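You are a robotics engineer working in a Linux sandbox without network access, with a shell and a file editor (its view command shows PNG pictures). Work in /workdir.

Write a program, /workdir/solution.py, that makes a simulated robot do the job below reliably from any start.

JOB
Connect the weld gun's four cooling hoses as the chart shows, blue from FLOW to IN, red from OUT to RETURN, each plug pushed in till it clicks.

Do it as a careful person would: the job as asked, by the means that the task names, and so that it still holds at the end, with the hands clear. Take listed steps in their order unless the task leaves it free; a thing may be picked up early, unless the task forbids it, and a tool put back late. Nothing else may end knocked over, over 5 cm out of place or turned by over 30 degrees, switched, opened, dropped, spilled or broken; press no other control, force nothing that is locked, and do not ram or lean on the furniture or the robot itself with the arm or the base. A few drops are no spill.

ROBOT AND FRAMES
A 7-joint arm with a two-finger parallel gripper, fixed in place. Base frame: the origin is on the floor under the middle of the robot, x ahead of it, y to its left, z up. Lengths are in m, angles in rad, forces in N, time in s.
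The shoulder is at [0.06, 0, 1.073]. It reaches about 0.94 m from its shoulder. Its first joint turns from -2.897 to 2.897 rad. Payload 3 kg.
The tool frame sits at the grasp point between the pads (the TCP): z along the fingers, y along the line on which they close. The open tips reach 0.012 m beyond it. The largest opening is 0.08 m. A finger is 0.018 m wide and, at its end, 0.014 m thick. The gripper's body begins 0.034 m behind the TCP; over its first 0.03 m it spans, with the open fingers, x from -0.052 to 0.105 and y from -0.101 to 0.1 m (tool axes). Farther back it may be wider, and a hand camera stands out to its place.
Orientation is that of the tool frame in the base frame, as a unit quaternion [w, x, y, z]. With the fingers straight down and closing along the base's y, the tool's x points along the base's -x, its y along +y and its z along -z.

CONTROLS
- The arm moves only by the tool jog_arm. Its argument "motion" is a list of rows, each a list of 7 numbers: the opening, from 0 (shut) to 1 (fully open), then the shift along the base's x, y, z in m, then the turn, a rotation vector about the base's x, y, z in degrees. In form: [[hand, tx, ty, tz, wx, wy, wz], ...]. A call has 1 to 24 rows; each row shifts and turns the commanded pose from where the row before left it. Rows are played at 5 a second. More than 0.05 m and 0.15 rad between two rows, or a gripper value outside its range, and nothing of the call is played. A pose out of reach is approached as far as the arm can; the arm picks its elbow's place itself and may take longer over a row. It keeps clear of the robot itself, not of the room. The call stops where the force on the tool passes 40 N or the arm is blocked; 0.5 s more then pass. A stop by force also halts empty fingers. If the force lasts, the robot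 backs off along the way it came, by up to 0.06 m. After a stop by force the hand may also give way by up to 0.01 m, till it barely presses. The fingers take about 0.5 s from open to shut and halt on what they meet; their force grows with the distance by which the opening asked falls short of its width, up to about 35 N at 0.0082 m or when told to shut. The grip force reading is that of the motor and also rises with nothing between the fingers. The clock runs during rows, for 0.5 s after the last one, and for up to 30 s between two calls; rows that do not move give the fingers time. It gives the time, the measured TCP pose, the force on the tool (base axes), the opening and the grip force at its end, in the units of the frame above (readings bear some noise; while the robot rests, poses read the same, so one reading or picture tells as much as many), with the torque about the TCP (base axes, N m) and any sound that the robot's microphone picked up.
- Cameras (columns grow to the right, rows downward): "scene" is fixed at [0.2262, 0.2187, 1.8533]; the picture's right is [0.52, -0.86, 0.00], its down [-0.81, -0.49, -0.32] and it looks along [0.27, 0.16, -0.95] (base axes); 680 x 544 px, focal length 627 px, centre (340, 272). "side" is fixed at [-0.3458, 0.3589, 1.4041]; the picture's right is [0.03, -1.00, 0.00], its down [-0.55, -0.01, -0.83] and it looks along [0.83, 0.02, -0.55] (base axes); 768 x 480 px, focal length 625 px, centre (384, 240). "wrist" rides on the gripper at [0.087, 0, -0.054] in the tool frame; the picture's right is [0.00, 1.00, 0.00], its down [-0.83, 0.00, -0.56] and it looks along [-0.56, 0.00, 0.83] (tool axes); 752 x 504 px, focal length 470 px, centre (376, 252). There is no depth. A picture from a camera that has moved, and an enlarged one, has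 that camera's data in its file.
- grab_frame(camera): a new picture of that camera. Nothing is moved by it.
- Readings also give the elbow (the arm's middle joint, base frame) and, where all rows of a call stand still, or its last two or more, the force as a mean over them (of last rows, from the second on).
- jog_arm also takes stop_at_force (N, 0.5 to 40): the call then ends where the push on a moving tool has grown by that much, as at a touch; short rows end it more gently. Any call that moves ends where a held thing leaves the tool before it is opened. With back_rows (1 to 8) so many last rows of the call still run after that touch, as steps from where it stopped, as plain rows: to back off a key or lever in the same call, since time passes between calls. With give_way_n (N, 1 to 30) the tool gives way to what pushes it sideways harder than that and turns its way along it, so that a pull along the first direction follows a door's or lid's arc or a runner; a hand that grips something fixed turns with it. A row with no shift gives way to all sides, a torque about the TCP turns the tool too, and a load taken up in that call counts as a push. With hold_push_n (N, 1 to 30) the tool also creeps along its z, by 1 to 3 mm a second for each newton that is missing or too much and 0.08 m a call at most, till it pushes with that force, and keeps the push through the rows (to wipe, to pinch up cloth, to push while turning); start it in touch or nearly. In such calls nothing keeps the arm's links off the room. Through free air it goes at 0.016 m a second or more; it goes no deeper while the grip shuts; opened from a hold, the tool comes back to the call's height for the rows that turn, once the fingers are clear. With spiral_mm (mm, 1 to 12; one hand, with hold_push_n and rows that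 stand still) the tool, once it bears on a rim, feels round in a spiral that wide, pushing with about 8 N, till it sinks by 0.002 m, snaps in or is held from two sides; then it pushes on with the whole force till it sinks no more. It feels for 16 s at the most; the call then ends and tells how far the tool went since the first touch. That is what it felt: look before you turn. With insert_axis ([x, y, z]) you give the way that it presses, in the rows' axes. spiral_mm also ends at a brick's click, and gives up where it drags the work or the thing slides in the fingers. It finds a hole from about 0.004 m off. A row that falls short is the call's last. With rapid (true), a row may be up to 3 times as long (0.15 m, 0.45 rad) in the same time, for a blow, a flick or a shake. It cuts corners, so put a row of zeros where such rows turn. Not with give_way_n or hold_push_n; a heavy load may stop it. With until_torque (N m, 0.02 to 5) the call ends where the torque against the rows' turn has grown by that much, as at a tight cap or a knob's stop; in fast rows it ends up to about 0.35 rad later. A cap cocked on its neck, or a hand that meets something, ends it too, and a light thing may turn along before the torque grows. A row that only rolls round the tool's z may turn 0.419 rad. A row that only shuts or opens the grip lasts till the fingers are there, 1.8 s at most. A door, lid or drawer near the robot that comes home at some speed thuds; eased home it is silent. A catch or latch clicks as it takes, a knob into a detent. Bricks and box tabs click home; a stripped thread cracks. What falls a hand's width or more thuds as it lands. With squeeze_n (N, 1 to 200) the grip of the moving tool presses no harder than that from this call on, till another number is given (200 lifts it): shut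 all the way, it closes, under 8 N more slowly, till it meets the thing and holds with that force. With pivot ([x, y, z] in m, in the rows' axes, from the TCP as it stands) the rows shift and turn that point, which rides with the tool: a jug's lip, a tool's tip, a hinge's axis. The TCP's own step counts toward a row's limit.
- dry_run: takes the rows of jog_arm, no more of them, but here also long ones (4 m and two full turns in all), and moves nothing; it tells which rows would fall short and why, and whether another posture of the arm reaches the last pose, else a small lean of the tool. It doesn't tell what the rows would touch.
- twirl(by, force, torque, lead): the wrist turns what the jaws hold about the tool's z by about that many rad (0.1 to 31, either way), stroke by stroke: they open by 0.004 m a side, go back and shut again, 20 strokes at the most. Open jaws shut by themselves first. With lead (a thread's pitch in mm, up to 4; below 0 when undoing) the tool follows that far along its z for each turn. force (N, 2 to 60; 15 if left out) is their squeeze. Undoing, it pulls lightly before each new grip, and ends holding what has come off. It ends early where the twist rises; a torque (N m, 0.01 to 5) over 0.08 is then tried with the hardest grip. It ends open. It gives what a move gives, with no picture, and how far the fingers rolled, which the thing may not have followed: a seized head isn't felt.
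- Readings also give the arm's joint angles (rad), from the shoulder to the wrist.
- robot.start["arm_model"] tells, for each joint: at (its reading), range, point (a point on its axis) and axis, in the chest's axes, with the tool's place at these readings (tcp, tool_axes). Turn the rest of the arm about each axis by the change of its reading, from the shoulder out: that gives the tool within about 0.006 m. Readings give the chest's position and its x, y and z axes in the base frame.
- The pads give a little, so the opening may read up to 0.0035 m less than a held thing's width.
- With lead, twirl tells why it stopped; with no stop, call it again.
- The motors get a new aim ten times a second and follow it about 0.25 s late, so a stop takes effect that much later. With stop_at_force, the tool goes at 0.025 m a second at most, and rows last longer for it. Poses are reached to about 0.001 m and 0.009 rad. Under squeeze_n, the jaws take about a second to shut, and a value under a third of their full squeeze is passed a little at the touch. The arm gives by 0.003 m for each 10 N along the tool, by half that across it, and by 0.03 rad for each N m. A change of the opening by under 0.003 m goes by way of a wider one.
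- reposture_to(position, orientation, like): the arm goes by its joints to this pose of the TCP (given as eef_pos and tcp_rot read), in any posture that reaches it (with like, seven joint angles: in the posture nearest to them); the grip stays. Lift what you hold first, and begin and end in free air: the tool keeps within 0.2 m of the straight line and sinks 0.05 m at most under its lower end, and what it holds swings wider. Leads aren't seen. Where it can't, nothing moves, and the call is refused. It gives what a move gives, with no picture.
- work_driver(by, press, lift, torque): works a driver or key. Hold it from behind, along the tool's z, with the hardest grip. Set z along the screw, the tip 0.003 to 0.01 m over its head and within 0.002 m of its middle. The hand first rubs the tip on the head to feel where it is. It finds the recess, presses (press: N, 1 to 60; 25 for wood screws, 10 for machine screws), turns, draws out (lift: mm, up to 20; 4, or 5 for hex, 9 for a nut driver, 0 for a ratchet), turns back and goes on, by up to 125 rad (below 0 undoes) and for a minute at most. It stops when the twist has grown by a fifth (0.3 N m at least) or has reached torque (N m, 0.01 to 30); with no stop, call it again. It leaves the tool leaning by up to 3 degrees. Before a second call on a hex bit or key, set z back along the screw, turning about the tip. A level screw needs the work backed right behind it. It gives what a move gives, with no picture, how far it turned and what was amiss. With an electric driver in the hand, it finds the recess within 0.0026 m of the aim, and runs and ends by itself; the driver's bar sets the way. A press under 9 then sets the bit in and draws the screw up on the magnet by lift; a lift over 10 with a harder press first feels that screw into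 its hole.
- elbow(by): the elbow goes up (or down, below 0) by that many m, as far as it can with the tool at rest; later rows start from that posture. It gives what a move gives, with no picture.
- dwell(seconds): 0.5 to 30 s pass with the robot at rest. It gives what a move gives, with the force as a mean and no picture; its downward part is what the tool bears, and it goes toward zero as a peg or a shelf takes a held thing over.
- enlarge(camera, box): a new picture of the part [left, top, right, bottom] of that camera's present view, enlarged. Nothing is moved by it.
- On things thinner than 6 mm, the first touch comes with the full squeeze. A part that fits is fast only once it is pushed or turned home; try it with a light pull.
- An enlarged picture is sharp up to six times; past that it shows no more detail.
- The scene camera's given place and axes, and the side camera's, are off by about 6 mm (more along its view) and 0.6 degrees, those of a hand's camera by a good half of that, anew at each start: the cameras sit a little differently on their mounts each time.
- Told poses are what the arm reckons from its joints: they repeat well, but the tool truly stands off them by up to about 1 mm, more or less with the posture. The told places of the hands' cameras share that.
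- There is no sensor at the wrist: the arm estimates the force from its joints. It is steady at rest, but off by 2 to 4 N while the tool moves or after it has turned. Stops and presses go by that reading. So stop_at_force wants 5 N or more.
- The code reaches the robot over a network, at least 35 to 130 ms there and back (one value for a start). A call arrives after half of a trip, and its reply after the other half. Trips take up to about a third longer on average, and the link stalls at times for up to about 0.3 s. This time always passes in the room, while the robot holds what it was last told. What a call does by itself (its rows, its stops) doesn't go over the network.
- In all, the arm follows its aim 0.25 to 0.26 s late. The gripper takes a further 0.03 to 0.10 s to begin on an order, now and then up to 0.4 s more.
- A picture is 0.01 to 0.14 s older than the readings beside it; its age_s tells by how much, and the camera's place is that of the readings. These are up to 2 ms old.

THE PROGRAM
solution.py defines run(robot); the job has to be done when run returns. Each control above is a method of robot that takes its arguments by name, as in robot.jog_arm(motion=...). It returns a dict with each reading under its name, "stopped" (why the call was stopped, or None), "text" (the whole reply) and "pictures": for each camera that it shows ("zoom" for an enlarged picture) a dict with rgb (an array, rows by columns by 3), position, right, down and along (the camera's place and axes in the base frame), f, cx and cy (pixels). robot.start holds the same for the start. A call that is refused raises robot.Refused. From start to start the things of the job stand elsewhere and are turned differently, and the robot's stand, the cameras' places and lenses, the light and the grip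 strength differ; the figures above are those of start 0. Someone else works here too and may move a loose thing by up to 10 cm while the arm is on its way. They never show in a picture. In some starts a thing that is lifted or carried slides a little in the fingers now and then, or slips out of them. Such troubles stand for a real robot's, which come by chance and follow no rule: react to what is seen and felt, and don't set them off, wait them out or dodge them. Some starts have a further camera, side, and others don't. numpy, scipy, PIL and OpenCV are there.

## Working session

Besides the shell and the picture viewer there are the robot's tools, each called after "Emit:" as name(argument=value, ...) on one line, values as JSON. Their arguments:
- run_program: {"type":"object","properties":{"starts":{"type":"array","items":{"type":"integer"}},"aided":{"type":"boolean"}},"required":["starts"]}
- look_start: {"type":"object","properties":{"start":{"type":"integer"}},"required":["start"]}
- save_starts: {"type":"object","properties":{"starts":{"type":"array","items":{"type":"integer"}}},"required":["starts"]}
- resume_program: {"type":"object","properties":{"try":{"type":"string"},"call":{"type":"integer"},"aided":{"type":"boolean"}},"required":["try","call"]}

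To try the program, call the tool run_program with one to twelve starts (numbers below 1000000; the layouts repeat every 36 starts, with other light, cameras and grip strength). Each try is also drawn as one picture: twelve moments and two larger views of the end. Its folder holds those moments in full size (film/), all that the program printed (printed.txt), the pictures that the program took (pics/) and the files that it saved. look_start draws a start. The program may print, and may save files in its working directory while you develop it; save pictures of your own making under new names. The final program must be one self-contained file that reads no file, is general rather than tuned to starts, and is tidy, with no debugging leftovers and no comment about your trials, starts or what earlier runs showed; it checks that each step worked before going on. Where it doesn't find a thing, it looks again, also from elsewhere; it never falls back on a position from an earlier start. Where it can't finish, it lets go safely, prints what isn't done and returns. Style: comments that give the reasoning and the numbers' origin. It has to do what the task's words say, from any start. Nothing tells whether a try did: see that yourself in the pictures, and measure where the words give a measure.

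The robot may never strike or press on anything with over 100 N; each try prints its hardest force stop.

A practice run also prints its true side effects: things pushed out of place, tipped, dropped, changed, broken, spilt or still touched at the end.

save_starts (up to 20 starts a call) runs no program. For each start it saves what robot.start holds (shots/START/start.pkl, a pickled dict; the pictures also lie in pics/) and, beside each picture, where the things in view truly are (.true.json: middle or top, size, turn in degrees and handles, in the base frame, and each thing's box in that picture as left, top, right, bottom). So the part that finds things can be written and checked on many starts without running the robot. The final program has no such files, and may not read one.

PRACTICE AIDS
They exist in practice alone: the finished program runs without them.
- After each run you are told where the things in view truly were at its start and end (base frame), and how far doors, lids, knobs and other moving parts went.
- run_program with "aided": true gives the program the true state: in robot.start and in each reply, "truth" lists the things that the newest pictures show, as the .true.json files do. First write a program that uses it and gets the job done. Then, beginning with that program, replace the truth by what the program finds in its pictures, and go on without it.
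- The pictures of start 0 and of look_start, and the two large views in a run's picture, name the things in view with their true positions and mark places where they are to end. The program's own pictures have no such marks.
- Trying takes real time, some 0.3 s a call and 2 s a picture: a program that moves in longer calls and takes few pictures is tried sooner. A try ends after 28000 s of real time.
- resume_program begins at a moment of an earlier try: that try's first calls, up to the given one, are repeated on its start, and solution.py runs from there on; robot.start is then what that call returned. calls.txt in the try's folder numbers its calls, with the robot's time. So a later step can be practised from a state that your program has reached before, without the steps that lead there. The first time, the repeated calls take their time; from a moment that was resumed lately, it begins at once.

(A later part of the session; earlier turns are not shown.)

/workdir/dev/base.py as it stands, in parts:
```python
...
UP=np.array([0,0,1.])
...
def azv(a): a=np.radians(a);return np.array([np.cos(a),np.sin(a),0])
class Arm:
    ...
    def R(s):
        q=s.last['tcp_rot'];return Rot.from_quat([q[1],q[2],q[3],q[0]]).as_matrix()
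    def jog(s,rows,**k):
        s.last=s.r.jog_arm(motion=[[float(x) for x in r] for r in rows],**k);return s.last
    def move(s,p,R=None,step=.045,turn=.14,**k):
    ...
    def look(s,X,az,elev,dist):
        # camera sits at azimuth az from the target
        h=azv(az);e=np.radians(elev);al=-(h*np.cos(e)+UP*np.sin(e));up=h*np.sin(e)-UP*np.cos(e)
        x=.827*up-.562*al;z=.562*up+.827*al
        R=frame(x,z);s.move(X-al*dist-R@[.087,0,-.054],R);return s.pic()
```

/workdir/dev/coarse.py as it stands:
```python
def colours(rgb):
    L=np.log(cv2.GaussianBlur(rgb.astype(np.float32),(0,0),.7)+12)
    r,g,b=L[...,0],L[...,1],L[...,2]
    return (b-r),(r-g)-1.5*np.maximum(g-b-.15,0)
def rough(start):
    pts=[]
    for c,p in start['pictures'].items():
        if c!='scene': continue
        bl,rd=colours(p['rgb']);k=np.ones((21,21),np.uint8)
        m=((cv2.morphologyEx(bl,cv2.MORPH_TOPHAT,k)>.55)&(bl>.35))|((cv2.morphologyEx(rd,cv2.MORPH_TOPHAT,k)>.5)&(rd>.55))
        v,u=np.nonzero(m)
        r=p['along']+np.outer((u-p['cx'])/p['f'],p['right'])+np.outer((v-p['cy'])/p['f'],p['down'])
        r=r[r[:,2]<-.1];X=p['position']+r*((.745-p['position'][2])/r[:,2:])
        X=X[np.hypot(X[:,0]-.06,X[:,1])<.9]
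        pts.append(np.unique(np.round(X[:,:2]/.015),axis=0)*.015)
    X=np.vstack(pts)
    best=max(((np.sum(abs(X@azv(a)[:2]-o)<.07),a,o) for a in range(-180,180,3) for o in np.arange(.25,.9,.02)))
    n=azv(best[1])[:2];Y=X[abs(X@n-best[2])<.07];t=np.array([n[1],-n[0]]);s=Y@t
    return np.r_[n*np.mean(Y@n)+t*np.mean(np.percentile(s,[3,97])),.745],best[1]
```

View /workdir/dev/v.png

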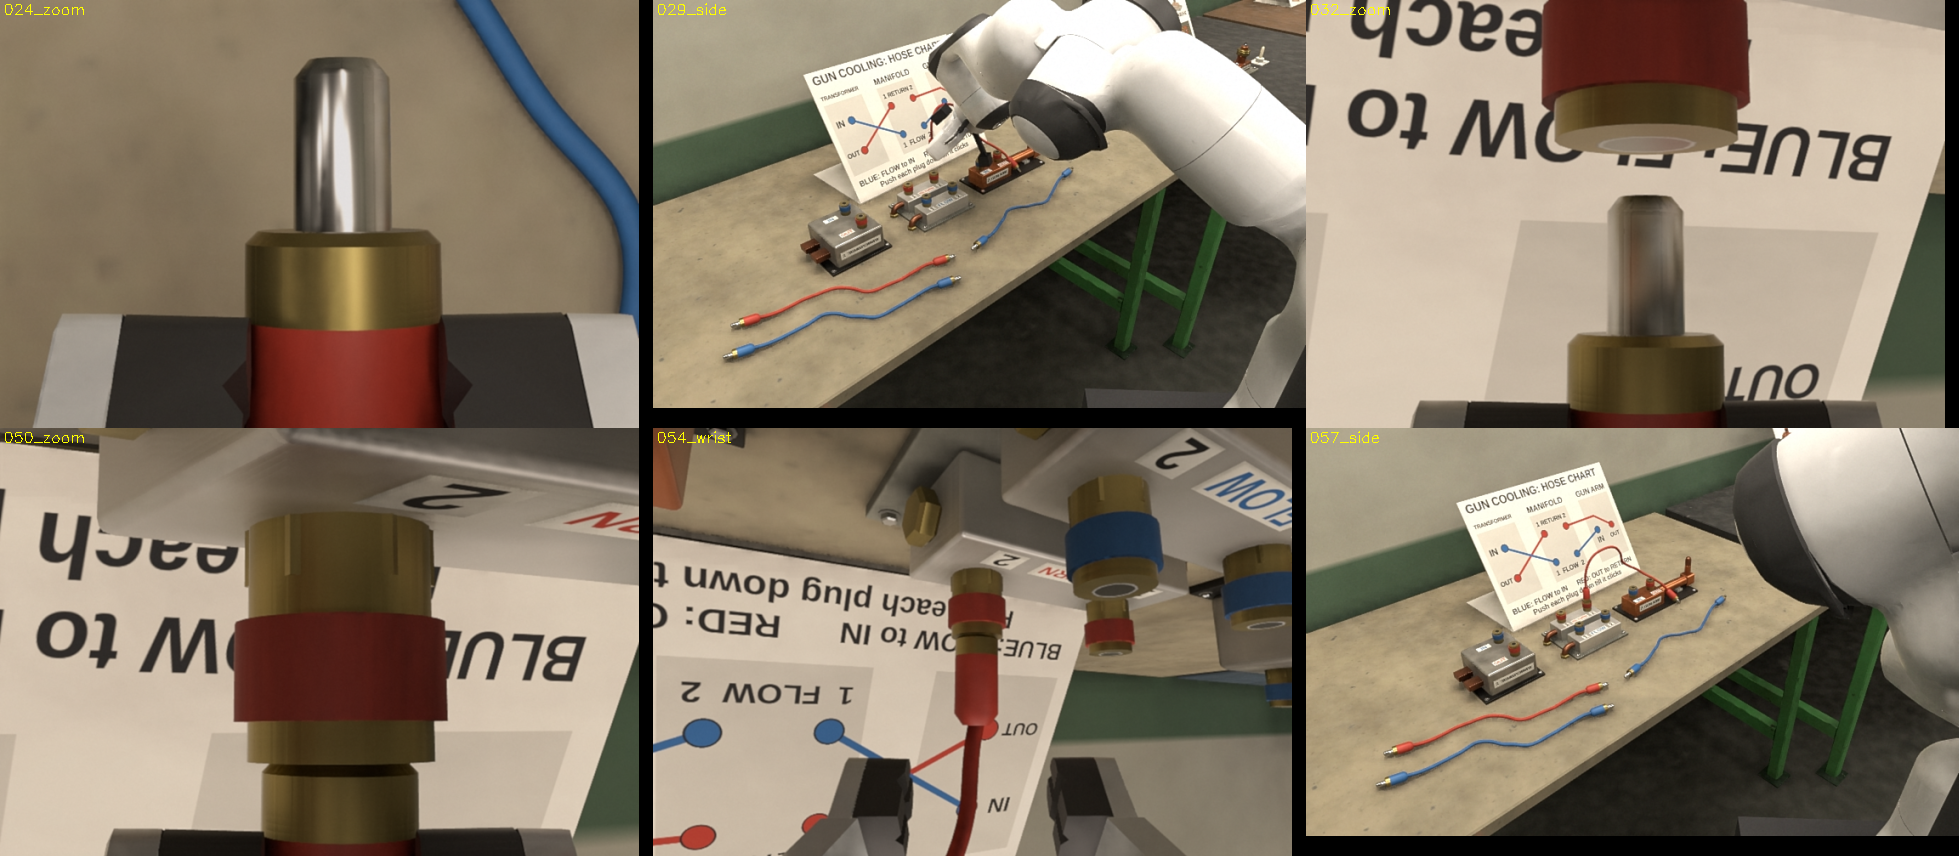

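```bash
cd /workdir; sed -n 24,47p runs/004_start0/calls.txt | tr '\n' ';'; cat dev/base.py > solution.py; cat >> solution.py <<'E'
KN={'stopped', 'text', 'time', 'eef_pos', 'tcp_rot', 'force','mean force', 'moment', 'width', 'gripper_force', 'joint angles', 'elbow', "joints allow a turn about the tool's z of", 'chest position', 'chest axes', 'truth', 'pictures'}
def run(robot):
    a=Arm(robot);a.hand=0
    def st(dz):
        r=a.jog([[0,0,0,dz,0,0,0],[0]*7,[0]*7])
        print(r['eef_pos'],r.get('mean force'),r['moment'],r['width'],r['stopped'],{k:v for k,v in r.items() if k not in KN});return r
    for i in range(9):
        r=st(-.002)
        if r['force'][2]>34 or r['stopped']: break
    print(robot.enlarge(camera='wrist',box=[226,200,526,400])['truth'])
    for i in range(22):
        r=st(.002)
        if r['force'][2]<-22 or r['stopped']: break
    print(robot.enlarge(camera='wrist',box=[226,200,526,400])['truth'])
E
```

```text
24 36.6 s grab_frame;25 37.5 s jog_arm;26 37.5 s enlarge;27 38.7 s jog_arm;28 39.9 s jog_arm;29 41.1 s jog_arm;30 42.3 s jog_arm;31 43.5 s jog_arm;32 44.6 s jog_arm;33 45.8 s jog_arm;34 47.0 s jog_arm;35 48.2 s jog_arm;36 49.4 s jog_arm;37 50.5 s jog_arm;38 51.7 s jog_arm;39 52.9 s jog_arm;40 54.1 s jog_arm;41 54.2 s enlarge;42 55.8 s jog_arm;43 56.8 s jog_arm;44 56.8 s grab_frame;45 60.1 s jog_arm;46 60.1 s grab_frame;47 60.2 s grab_frame;
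```

Emit:
resume_program(try="004_start0", call=40, aided=true)

```text
start 0: the program ran to its end; ended at 91 s after 33 calls; force stops 0; side effects: cool red hose a is still touched; cool red hose is still touched; picture: runs/005_start0/film.png
truly, at the start (base frame, m): blue hose middle [0.295, 0.593, 0.744]; blue hose plug middle [0.206, 0.751, 0.748], turned -150.0 degrees; blue hose plug middle [0.383, 0.435, 0.748], turned -150.0 degrees; red hose middle [0.359, 0.609, 0.744]; red hose plug middle [0.271, 0.767, 0.748], turned -150.0 degrees; red hose plug middle [0.446, 0.45, 0.748], turned -150.0 degrees; blue hose middle [0.645, 0.28, 0.744]; blue hose plug middle [0.498, 0.385, 0.748], turned -125.0 degrees; blue hose plug middle [0.791, 0.173, 0.748], turned -125.0 degrees; red hose middle [0.692, 0.141, 0.744]; red hose plug middle [0.582, 0.284, 0.748], turned -142.0 degrees; red hose plug middle [0.8, -0.004, 0.748], turned -142.0 degrees
truly, at the end (base frame, m): blue hose middle [0.295, 0.593, 0.744]; blue hose plug middle [0.206, 0.751, 0.748], turned -150.0 degrees; blue hose plug middle [0.383, 0.435, 0.748], turned -150.0 degrees; red hose middle [0.359, 0.609, 0.744]; red hose plug middle [0.271, 0.767, 0.748], turned -150.0 degrees; red hose plug middle [0.446, 0.45, 0.748], turned -150.0 degrees; blue hose middle [0.645, 0.281, 0.744]; blue hose plug middle [0.498, 0.385, 0.748], turned -127.0 degrees; blue hose plug middle [0.793, 0.176, 0.748], turned -126.0 degrees; red hose middle [0.757, 0.425, 0.862]; red hose plug middle [0.687, 0.494, 0.83], turned -105.0 degrees; red hose plug middle [0.78, 0.302, 0.758], turned 9.0 degrees; hose chart middle [0.858, 0.589, 0.873], turned -41.0 degrees
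op'}
[0.6846, 0.4875, 0.8261] [0.98, -3.78, -4.0] [0.62, 0.13, 0.52] 0.0149 None {}
[0.6852, 0.4868, 0.8283] [2.63, -5.59, -3.28] [0.48, 0.11, 0.53] 0.0149 None {}
[0.6849, 0.487, 0.8304] [2.42, -6.14, -2.8] [0.46, 0.14, 0.5] 0.0149 None {}
[0.685, 0.487, 0.8325] [1.9, -6.02, -3.06] [0.39, 0.13, 0.52] 0.0149 None {}
[0.6848, 0.4869, 0.8342] [1.39, -5.63, -3.46] [0.43, 0.02, 0.46] 0.0149 None {}
[0.685, 0.4867, 0.8359] [2.02, -5.25, -3.14] [0.41, 0.08, 0.53] 0.0149 None {}
[{'name': 'blue hose', 'centre': [0.295, 0.593, 0.744], 'corners': [[0.373, 0.453, 0.748], [0.373, 0.453, 0.748], [0.216, 0.732, 0.748], [0.216, 0.732, 0.748]], 'top_z': 0.748}, {'name': 'blue hose plug', 'centre': [0.206, 0.751, 0.748], 'size': [0.016, 0.016, 0.046], 'yaw': -150.0, 'tilt': 90, 'foot_top_z': [0.74, 0.756]}, {'name': 'blue hose plug', 'centre': [0.383, 0.435, 0.748], 'size': [0.016, 0.016, 0.046], 'yaw': -150.0, 'tilt': 90, 'foot_top_z': [0.74, 0.756]}, {'name': 'red hose', 'centre': [0.359, 0.609, 0.744], 'corners': [[0.436, 0.468, 0.748], [0.436, 0.468, 0.748], [0.281, 0.748, 0.748], [0.281, 0.748, 0.748]], 'top_z': 0.748}, {'name': 'red hose plug', 'centre': [0.271, 0.767, 0.748], 'size': [0.016, 0.016, 0.046], 'yaw': -150.0, 'tilt': 90, 'foot_top_z': [0.74, 0.756]}, {'name': 'red hose plug', 'centre': [0.446, 0.45, 0.748], 'size': [0.016, 0.016, 0.046], 'yaw': -150.0, 'tilt': 90, 'foot_top_z': [0.74, 0.756]}, {'name': 'blue hose', 'centre': [0.645, 0.281, 0.744], 'corners': [[0.515, 0.373, 0.748], [0.775, 0.188, 0.748], [0.775, 0.188, 0.748], [0.515, 0.373, 0.748]], 'top_z': 0.748}, {'name': 'blue hose plug', 'centre': [0.498, 0.385, 0.748], 'size': [0.016, 0.016, 0.046], 'yaw': -127.0, 'tilt': 90, 'foot_top_z': [0.74, 0.756]}, {'name': 'blue hose plug', 'centre': [0.793, 0.176, 0.748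], 'size': [0.016, 0.016, 0.046], 'yaw': -126.0, 'tilt': 90, 'foot_top_z': [0.74, 0.756]}, {'name': 'red hose', 'centre': [0.757, 0.425, 0.862], 'corners': [[0.785, 0.317, 0.772], [0.788, 0.326, 0.783], [0.695, 0.495, 0.887], [0.687, 0.495, 0.851]], 'top_z': 0.918}, {'name': 'red hose plug', 'centre': [0.687, 0.494, 0.83], 'size': [0.016, 0.016, 0.046], 'yaw': -105.0, 'tilt': 2, 'foot_top_z': [0.807, 0.854]}, {'name': 'red hose plug', 'centre': [0.78, 0.302, 0.758], 'size': [0.016, 0.016, 0.046], 'yaw': 9.0, 'tilt': 48, 'foot_top_z': [0.735, 0.782]}, {'name': 'hose chart', 'centre': [0.858, 0.589, 0.873], 'size': [0.42, 0.193, 0.265], 'yaw': -41.0, 'tilt': 0, 'foot_top_z': [0.74, 1.005]}]
```

```bash
cd /workdir; grep -v "^\[{" runs/005_start0/printed.txt | cut -c1-200;  grep -o "'centre': \[0.68[^}]*" runs/005_start0/printed.txt
```

```text
[0.6841, 0.486, 0.8188] [-6.13, -8.81, 16.74] [0.37, 0.08, 0.57] 0.0147 None {}
[0.6841, 0.486, 0.8188] [-7.42, -9.23, 20.18] [0.42, 0.05, 0.55] 0.0147 None {}
[0.6841, 0.4859, 0.8187] [-8.78, -10.05, 23.48] [0.44, 0.04, 0.54] 0.0147 None {}
[0.6841, 0.4859, 0.8187] [-9.62, -10.66, 27.1] [0.49, 0.08, 0.55] 0.0147 None {}
[0.6841, 0.486, 0.8186] [-11.03, -10.86, 30.7] [0.49, 0.03, 0.54] 0.0147 None {}
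[0.6842, 0.4861, 0.8184] [-12.01, -11.45, 33.89] [0.51, 0.01, 0.53] 0.0147 None {}
[0.6843, 0.4872, 0.8147] [-9.58, -9.97, 30.24] [0.47, 0.06, 0.62] 0.0149 None {}
[0.6842, 0.4872, 0.8147] [-8.18, -10.26, 32.32] [0.5, 0.1, 0.62] 0.0149 None {}
[0.6842, 0.4872, 0.8146] [-9.29, -10.84, 35.9] [0.47, 0.14, 0.65] 0.0149 None {}
[0.6842, 0.4872, 0.8146] [-8.82, -10.54, 34.1] [0.48, 0.12, 0.63] 0.0149 None {}
[0.6842, 0.4872, 0.8146] [-7.91, -9.94, 30.44] [0.52, 0.06, 0.64] 0.0149 None {}
[0.6842, 0.4872, 0.8147] [-6.64, -9.43, 26.8] [0.51, 0.05, 0.66] 0.0149 None {}
[0.6842, 0.4872, 0.8147] [-5.58, -8.8, 23.21] [0.54, 0.03, 0.65] 0.0149 None {}
[0.6842, 0.4872, 0.8147] [-4.47, -8.18, 19.71] [0.47, 0.01, 0.62] 0.0149 None {}
[0.6842, 0.4873, 0.8147] [-3.65, -7.62, 16.3] [0.52, -0.03, 0.58] 0.0149 None {}
[0.6842, 0.4873, 0.8147] [-2.4, -7.01, 12.89] [0.46, -0.03, 0.58] 0.0149 None {}
[0.6842, 0.4874, 0.8147] [-1.24, -6.44, 9.71] [0.44, -0.03, 0.56] 0.0149 None {}
[0.6842, 0.4874, 0.8148] [-0.3, -5.94, 6.35] [0.41, -0.04, 0.52] 0.0149 None {}
[0.6842, 0.4874, 0.8148] [0.63, -5.83, 2.91] [0.44, -0.06, 0.51] 0.0149 None {}
[0.6842, 0.4875, 0.8148] [1.69, -5.19, -0.05] [0.43, -0.05, 0.52] 0.0149 None {}
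[0.6842, 0.4875, 0.8149] [1.03, -3.54, -4.43] [0.44, -0.02, 0.54] 0.0149 None {}
[0.6842, 0.4876, 0.815] [1.21, -5.59, -11.01] [0.31, 0.02, 0.5] 0.0149 None {}
[0.6845, 0.4874, 0.8177] [0.32, -5.43, -13.55] [0.35, 0.12, 0.49] 0.0149 None {}
[0.6846, 0.4876, 0.824] [-2.3, -5.85, -8.78] [0.45, 0.1, 0.47] 0.0149 None {}
[0.685, 0.4875, 0.8269] [0.75, -5.81, -2.11] [0.48, 0.1, 0.48] 0.0149 None {'heard': 'pop'}
[0.6846, 0.4875, 0.8261] [0.98, -3.78, -4.0] [0.62, 0.13, 0.52] 0.0149 None {}
[0.6852, 0.4868, 0.8283] [2.63, -5.59, -3.28] [0.48, 0.11, 0.53] 0.0149 None {}
[0.6849, 0.487, 0.8304] [2.42, -6.14, -2.8] [0.46, 0.14, 0.5] 0.0149 None {}
[0.685, 0.487, 0.8325] [1.9, -6.02, -3.06] [0.39, 0.13, 0.52] 0.0149 None {}
[0.6848, 0.4869, 0.8342] [1.39, -5.63, -3.46] [0.43, 0.02, 0.46] 0.0149 None {}
[0.685, 0.4867, 0.8359] [2.02, -5.25, -3.14] [0.41, 0.08, 0.53] 0.0149 None {}
'centre': [0.686, 0.494, 0.809], 'size': [0.016, 0.016, 0.046], 'yaw': -105.0, 'tilt': 1, 'foot_top_z': [0.786, 0.832]
'centre': [0.687, 0.494, 0.83], 'size': [0.016, 0.016, 0.046], 'yaw': -105.0, 'tilt': 2, 'foot_top_z': [0.807, 0.854]
```

```bash
cd /workdir; cat dev/base.py > solution.py; cat >> solution.py <<'E'
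KN={'stopped', 'text', 'time', 'eef_pos', 'tcp_rot', 'force','mean force', 'moment', 'width', 'gripper_force', 'joint angles', 'elbow', "joints allow a turn about the tool's z of", 'chest position', 'chest axes', 'truth', 'pictures'}
def run(robot):
    a=Arm(robot);a.hand=0
    p0=a.p;R0=a.R;h=azv(255);w=azv(345);tip=np.array([.6862,.4941,.805])
    def rep(n):
        r=a.last;print('  ',n,np.round((a.p-p0)*1000,1),r['force'],r['width'],r['time'],r['stopped'],{k:v for k,v in r.items() if k not in KN})
    def go(p,R):
        for i in range(2):
            d=p-a.p;ww=Rot.from_matrix(R@a.R.T).as_rotvec();a.jog([[0,*(d/4),*np.degrees(ww/4)]]*4)
    for mode,dh,dw,ang in [('d',0,.0015,0),('d',0,-.0015,0),('d',.0025,0,0),('d',-.0025,0,0),('s',0,0,0),('s',.003,0,0),('s',0,-.004,0),('s',0,0,5),('s',0,0,-10),('s',0,0,15)]:
        Q=Rot.from_rotvec(w*np.radians(ang)).as_matrix()
        go(tip+Q@(p0-tip)+h*dh+w*dw,Q@R0);print(mode,dh,dw,ang);rep('hover')
        if mode=='d': a.jog([[0,0,0,-.002,0,0,0]]*20,stop_at_force=18)
        else: a.jog([[0]*7]*4,hold_push_n=20,spiral_mm=5,insert_axis=[0,0,-1])
        rep('push')
        if ang: print([x for x in robot.enlarge(camera='wrist',box=[226,200,526,400])['truth'] if 'plug' in x['name'] and x['centre'][2]>.79])
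        a.jog([[0,0,0,.004,0,0,0]]*9);rep('out')
    a.move(a.p+UP*.05)
    a.last=robot.reposture_to(position=list(a.p+UP*.03+h*.05),orientation=a.last['tcp_rot']);rep('rep');print(a.last['text'])
    print(robot.dry_run(motion=[[0,0.3,0,0,0,0,90]])['text'])
E
```

```text
(no output)
```

Emit:
resume_program(try="004_start0", call=26, aided=true)

```text
start 0: the program ran to its end; ended at 141 s after 46 calls; force stops 0; side effects: cool red hose a is still touched; cool red hose is still touched; picture: runs/006_start0/film.png
truly, at the start (base frame, m): blue hose middle [0.295, 0.593, 0.744]; blue hose plug middle [0.206, 0.751, 0.748], turned -150.0 degrees; blue hose plug middle [0.383, 0.435, 0.748], turned -150.0 degrees; red hose middle [0.359, 0.609, 0.744]; red hose plug middle [0.271, 0.767, 0.748], turned -150.0 degrees; red hose plug middle [0.446, 0.45, 0.748], turned -150.0 degrees; blue hose middle [0.645, 0.28, 0.744]; blue hose plug middle [0.498, 0.385, 0.748], turned -125.0 degrees; blue hose plug middle [0.791, 0.173, 0.748], turned -125.0 degrees; red hose middle [0.692, 0.141, 0.744]; red hose plug middle [0.582, 0.284, 0.748], turned -142.0 degrees; red hose plug middle [0.8, -0.004, 0.748], turned -142.0 degrees
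truly, at the end (base frame, m): blue hose middle [0.295, 0.593, 0.744]; blue hose plug middle [0.206, 0.751, 0.748], turned -150.0 degrees; blue hose plug middle [0.383, 0.435, 0.748], turned -150.0 degrees; red hose middle [0.359, 0.609, 0.744]; red hose plug middle [0.271, 0.767, 0.748], turned -150.0 degrees; red hose plug middle [0.446, 0.45, 0.748], turned -150.0 degrees; blue hose middle [0.645, 0.281, 0.744]; blue hose plug middle [0.498, 0.385, 0.748], turned -127.0 degrees; blue hose plug middle [0.793, 0.176, 0.748], turned -126.0 degrees; red hose middle [0.746, 0.379, 0.943]; red hose plug middle [0.672, 0.442, 0.93], turned -105.0 degrees; red hose plug middle [0.81, 0.326, 0.798], turned 32.0 degrees; hose chart middle [0.858, 0.589, 0.873], turned -41.0 degrees
 -1.1, -1.9] 0.0147 107.8 stopped in row 4: it sank and bears again, or is held from two sides; the commanded pose is now the measured one {'the tool went since the first touch': [-0.001, -0.0011, -0.0094], 'stopped in row 4': 'it sank and bears again, or is held from two sides; the commanded pose is now the measured one'}
[{'name': 'red hose plug', 'centre': [0.686, 0.492, 0.813], 'size': [0.016, 0.016, 0.046], 'yaw': -104.0, 'tilt': 5, 'foot_top_z': [0.789, 0.837]}]
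   out [-0.9 -4.7 18.4] [0.7, 1.4, -4.2] 0.0147 110.2 None {}
s 0 0 -10
   hover [1.8 6.2 1. ] [0.6, -0.1, -2.6] 0.0147 113.0 None {}
   push [  0.7   3.1 -12.5] [0.9, 0.4, -4.0] 0.0147 118.2 stopped in row 4: it sank and bears again, or is held from two sides; the commanded pose is now the measured one {'the tool went since the first touch': [-0.0011, -0.003, -0.0075], 'stopped in row 4': 'it sank and bears again, or is held from two sides; the commanded pose is now the measured one'}
[{'name': 'red hose plug', 'centre': [0.687, 0.497, 0.815], 'size': [0.016, 0.016, 0.046], 'yaw': -104.0, 'tilt': 10, 'foot_top_z': [0.791, 0.84]}]
   out [ 0.7  3.8 23.1] [1.8, 0.2, -4.2] 0.0147 120.7 None {}
s 0 0 15
   hover [-2.6 -8.7 -3. ] [2.7, 1.4, -2.3] 0.0147 123.6 None {}
   push [ -2.7  -6.7 -17.2] [1.6, 1.7, -2.5] 0.0147 136.2 stopped in row 4: it sank and bears again, or is held from two sides; the commanded pose is now the measured one {'the tool went since the first touch': [0.0003, 0.0023, -0.0046], 'stopped in row 4': 'it sank and bears again, or is held from two sides; the commanded pose is now the measured one'}
[{'name': 'red hose plug', 'centre': [0.685, 0.49, 0.815], 'size': [0.016, 0.016, 0.046], 'yaw': -105.0, 'tilt': 10, 'foot_top_z': [0.791, 0.839]}]
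   out [-2.9 -6.8 18.4] [1.2, 0.5, -2.2] 0.0147 138.7 None {}
move err [0.6 0.2 0.2] 0.16 q [-1.902, -0.988, 2.262, 1.6, 2.173, 1.04, -1.993] F [1.2, 0.1, -5.2] w 0.0147 t 139.7
   rep [-15.7 -54.5  98.6] [0.4, -1.6, -0.9] 0.0147 140.8 None {}
time: 140.8
eef_pos: [0.6689, 0.433, 0.9374]
tcp_rot: [0.408, -0.522, 0.683, 0.308]
force: [0.4, -1.6, -0.9]
moment: [0.25, 0.04, 0.18]
width: 0.0147
gripper_force: 35.1
joint angles: [-1.834, -0.885, 2.161, 1.778, 2.126, 1.126, -2.028]
elbow: [0.197, 0.2462, 1.238]
chest position: [0.0, -0.0001, 1.073]
chest axes: [[1.0, 0.0, 0.0], [0.0, 1.0, 0.0], [0.0, 0.0, 1.0]]
would fall short: row 1 (row 1: the arm is stretched; short by 0.196 m and 1.012 rad; no clear posture reaches the last pose from here)
```

```bash
cd /workdir; cut -c1-420 runs/006_start0/printed.txt | head -44
```

```text
d 0 0.0015 0
   hover [ 1.2 -0.7  0.4] [2.8, -4.4, -3.6] 0.0147 40.5 None {}
   push [ 2.1 -0.7 -6. ] [-2.7, -1.8, 4.0] 0.0147 43.0 stopped in row 9: the force on the tool changed by as much as was asked; the commanded pose now lies on the row's line, as far along as the tool got {'stopped in row 9': "the force on the tool changed by as much as was asked; the commanded pose now lies on the row's line, as far along as the tool got"}
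   out [ 1.2 -0.2 29.4] [-0.2, 0.9, -1.0] 0.0147 45.4 None {}
d 0 -0.0015 0
   hover [-1.3  0.   0. ] [-1.0, -0.4, -0.1] 0.0147 48.2 None {}
   push [ -0.8  -1.5 -19.9] [1.7, -2.6, 2.0] 0.0147 52.0 stopped in row 16: the force on the tool changed by as much as was asked; the commanded pose now lies on the row's line, as far along as the tool got {'heard': 'snap', 'stopped in row 16': "the force on the tool changed by as much as was asked; the commanded pose now lies on the row's line, as far along as the tool got"}
   out [-1.4  0.7 15.4] [0.3, -0.3, -0.6] 0.0147 54.4 None {'heard': 'pop'}
d 0.0025 0 0
   hover [-0.5 -2.5  0.5] [-1.2, -0.3, -0.4] 0.0147 57.1 None {}
   push [ -0.9  -1.7 -19.9] [0.0, 1.3, 2.8] 0.0147 60.9 stopped in row 16: the force on the tool changed by as much as was asked; the commanded pose now lies on the row's line, as far along as the tool got {'heard': 'snap', 'stopped in row 16': "the force on the tool changed by as much as was asked; the commanded pose now lies on the row's line, as far along as the tool got"}
   out [-0.5 -3.4 15.7] [3.3, -0.3, -1.8] 0.0147 63.3 None {'heard': 'pop'}
d -0.0025 0 0
   hover [0.6 2.9 0.2] [1.1, 0.2, 1.3] 0.0147 66.1 None {}
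   push [ 0.9  2.9 -6.1] [1.1, 1.2, -1.1] 0.0147 68.7 stopped in row 10: the force on the tool changed by as much as was asked; the commanded pose now lies on the row's line, as far along as the tool got {'stopped in row 10': "the force on the tool changed by as much as was asked; the commanded pose now lies on the row's line, as far along as the tool got"}
   out [ 0.4  2.8 29.1] [-0.6, 2.0, -1.6] 0.0147 71.0 None {}
s 0 0 0
   hover [ 0.  -0.4 -0.6] [2.2, 1.5, -0.8] 0.0147 73.8 None {}
   push [ -0.7  -1.6 -20.1] [0.1, -2.5, -0.4] 0.0147 77.0 stopped in row 4: it sank and bears again, or is held from two sides; the commanded pose is now the measured one {'the tool went since the first touch': [-0.0005, -0.0008, -0.0121], 'heard': 'snap', 'stopped in row 4': 'it sank and bears again, or is held from two sides; the commanded pose is now the measured one'}
   out [-0.3 -1.7 15.1] [0.4, -2.1, -2.6] 0.0147 79.3 None {'heard': 'pop'}
s 0.003 0 0
   hover [-0.7 -2.5 -0.6] [1.1, -0.2, -1.7] 0.0147 82.1 None {}
   push [ -0.4  -1.9 -20.1] [1.1, -0.5, -1.0] 0.0147 85.7 stopped in row 4: it sank and bears again, or is held from two sides; the commanded pose is now the measured one {'the tool went since the first touch': [0.0, -0.0003, -0.0094], 'heard': 'snap', 'stopped in row 4': 'it sank and bears again, or is held from two sides; the commanded pose is now the measured one'}
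   out [ 0.2 -1.6 15.9] [-0.1, -0.3, -3.5] 0.0147 88.1 None {'heard': 'pop'}
s 0 -0.004 0
   hover [-4.2  1.2  0.5] [0.3, 1.3, -2.6] 0.0147 90.9 None {}
   push [ -0.7  -2.6 -20.1] [2.4, -0.4, -1.0] 0.0147 98.7 stopped in row 4: it sank and bears again, or is held from two sides; the commanded pose is now the measured one {'the tool went since the first touch': [0.0035, -0.0035, -0.0141], 'heard': 'snap', 'stopped in row 4': 'it sank and bears again, or is held from two sides; the commanded pose is now the measured one'}
   out [-0.6 -1.8 15.5] [0.7, 0.4, -1.7] 0.0147 101.1 None {'heard': 'pop'}
s 0 0 5
   hover [-0.2 -3.2 -0.9] [2.6, -0.7, -1.4] 0.0147 103.9 None {}
   push [ -1.1  -4.4 -17.1] [3.4, -1.1, -1.9] 0.0147 107.8 stopped in row 4: it sank and bears again, or is held from two sides; the commanded pose is now the measured one {'the tool went since the first touch': [-0.001, -0.0011, -0.0094], 'stopped in row 4': 'it sank and bears again, or is held from two sides; the commanded pose is now the measured one'}
[{'name': 'red hose plug', 'centre': [0.686, 0.492, 0.813], 'size': [0.016, 0.016, 0.046], 'yaw': -104.0, 'tilt': 5, 'foot_top_z': [0.789, 0.837]}]
   out [-0.9 -4.7 18.4] [0.7, 1.4, -4.2] 0.0147 110.2 None {}
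s 0 0 -10
   hover [1.8 6.2 1. ] [0.6, -0.1, -2.6] 0.0147 113.0 None {}
   push [  0.7   3.1 -12.5] [0.9, 0.4, -4.0] 0.0147 118.2 stopped in row 4: it sank and bears again, or is held from two sides; the commanded pose is now the measured one {'the tool went since the first touch': [-0.0011, -0.003, -0.0075], 'stopped in row 4': 'it sank and bears again, or is held from two sides; the commanded pose is now the measured one'}
[{'name': 'red hose plug', 'centre': [0.687, 0.497, 0.815], 'size': [0.016, 0.016, 0.046], 'yaw': -104.0, 'tilt': 10, 'foot_top_z': [0.791, 0.84]}]
   out [ 0.7  3.8 23.1] [1.8, 0.2, -4.2] 0.0147 120.7 None {}
s 0 0 15
   hover [-2.6 -8.7 -3. ] [2.7, 1.4, -2.3] 0.0147 123.6 None {}
   push [ -2.7  -6.7 -17.2] [1.6, 1.7, -2.5] 0.0147 136.2 stopped in row 4: it sank and bears again, or is held from two sides; the commanded pose is now the measured one {'the tool went since the first touch': [0.0003, 0.0023, -0.0046], 'stopped in row 4': 'it sank and bears again, or is held from two sides; the commanded pose is now the measured one'}
[{'name': 'red hose plug', 'centre': [0.685, 0.49, 0.815], 'size': [0.016, 0.016, 0.046], 'yaw': -105.0, 'tilt': 10, 'foot_top_z': [0.791, 0.839]}]
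   out [-2.9 -6.8 18.4] [1.2, 0.5, -2.2] 0.0147 138.7 None {}
move err [0.6 0.2 0.2] 0.16 q [-1.902, -0.988, 2.262, 1.6, 2.173, 1.04, -1.993] F [1.2, 0.1, -5.2] w 0.0147 t 139.7
```

```bash
cd /workdir; cat dev/base.py dev/coarse.py > solution.py; cat >> solution.py <<'E'
def run(robot):
    a=Arm(robot);a.hand=0
    import io,contextlib
    with contextlib.redirect_stdout(io.StringIO()):
        c,az=rough(robot.start);v=azv(az);u=azv(az-90)
        for k in (-1,0,1): a.look(c+v*.07+u*k*.17,az+180,66,.44)
        M=c+v*.17+UP*.055
        a.look(M+u*.1,az+180+55,58,.3)
        a.look(M-u*.1,az+180+55,58,.3)
        a.look(M,az+180,42,.3)
        a.look(M-u*.1,az+180-55,58,.3)
        a.look(M+u*.1,az+180-55,58,.3)
E
```

```text
(no output)
```

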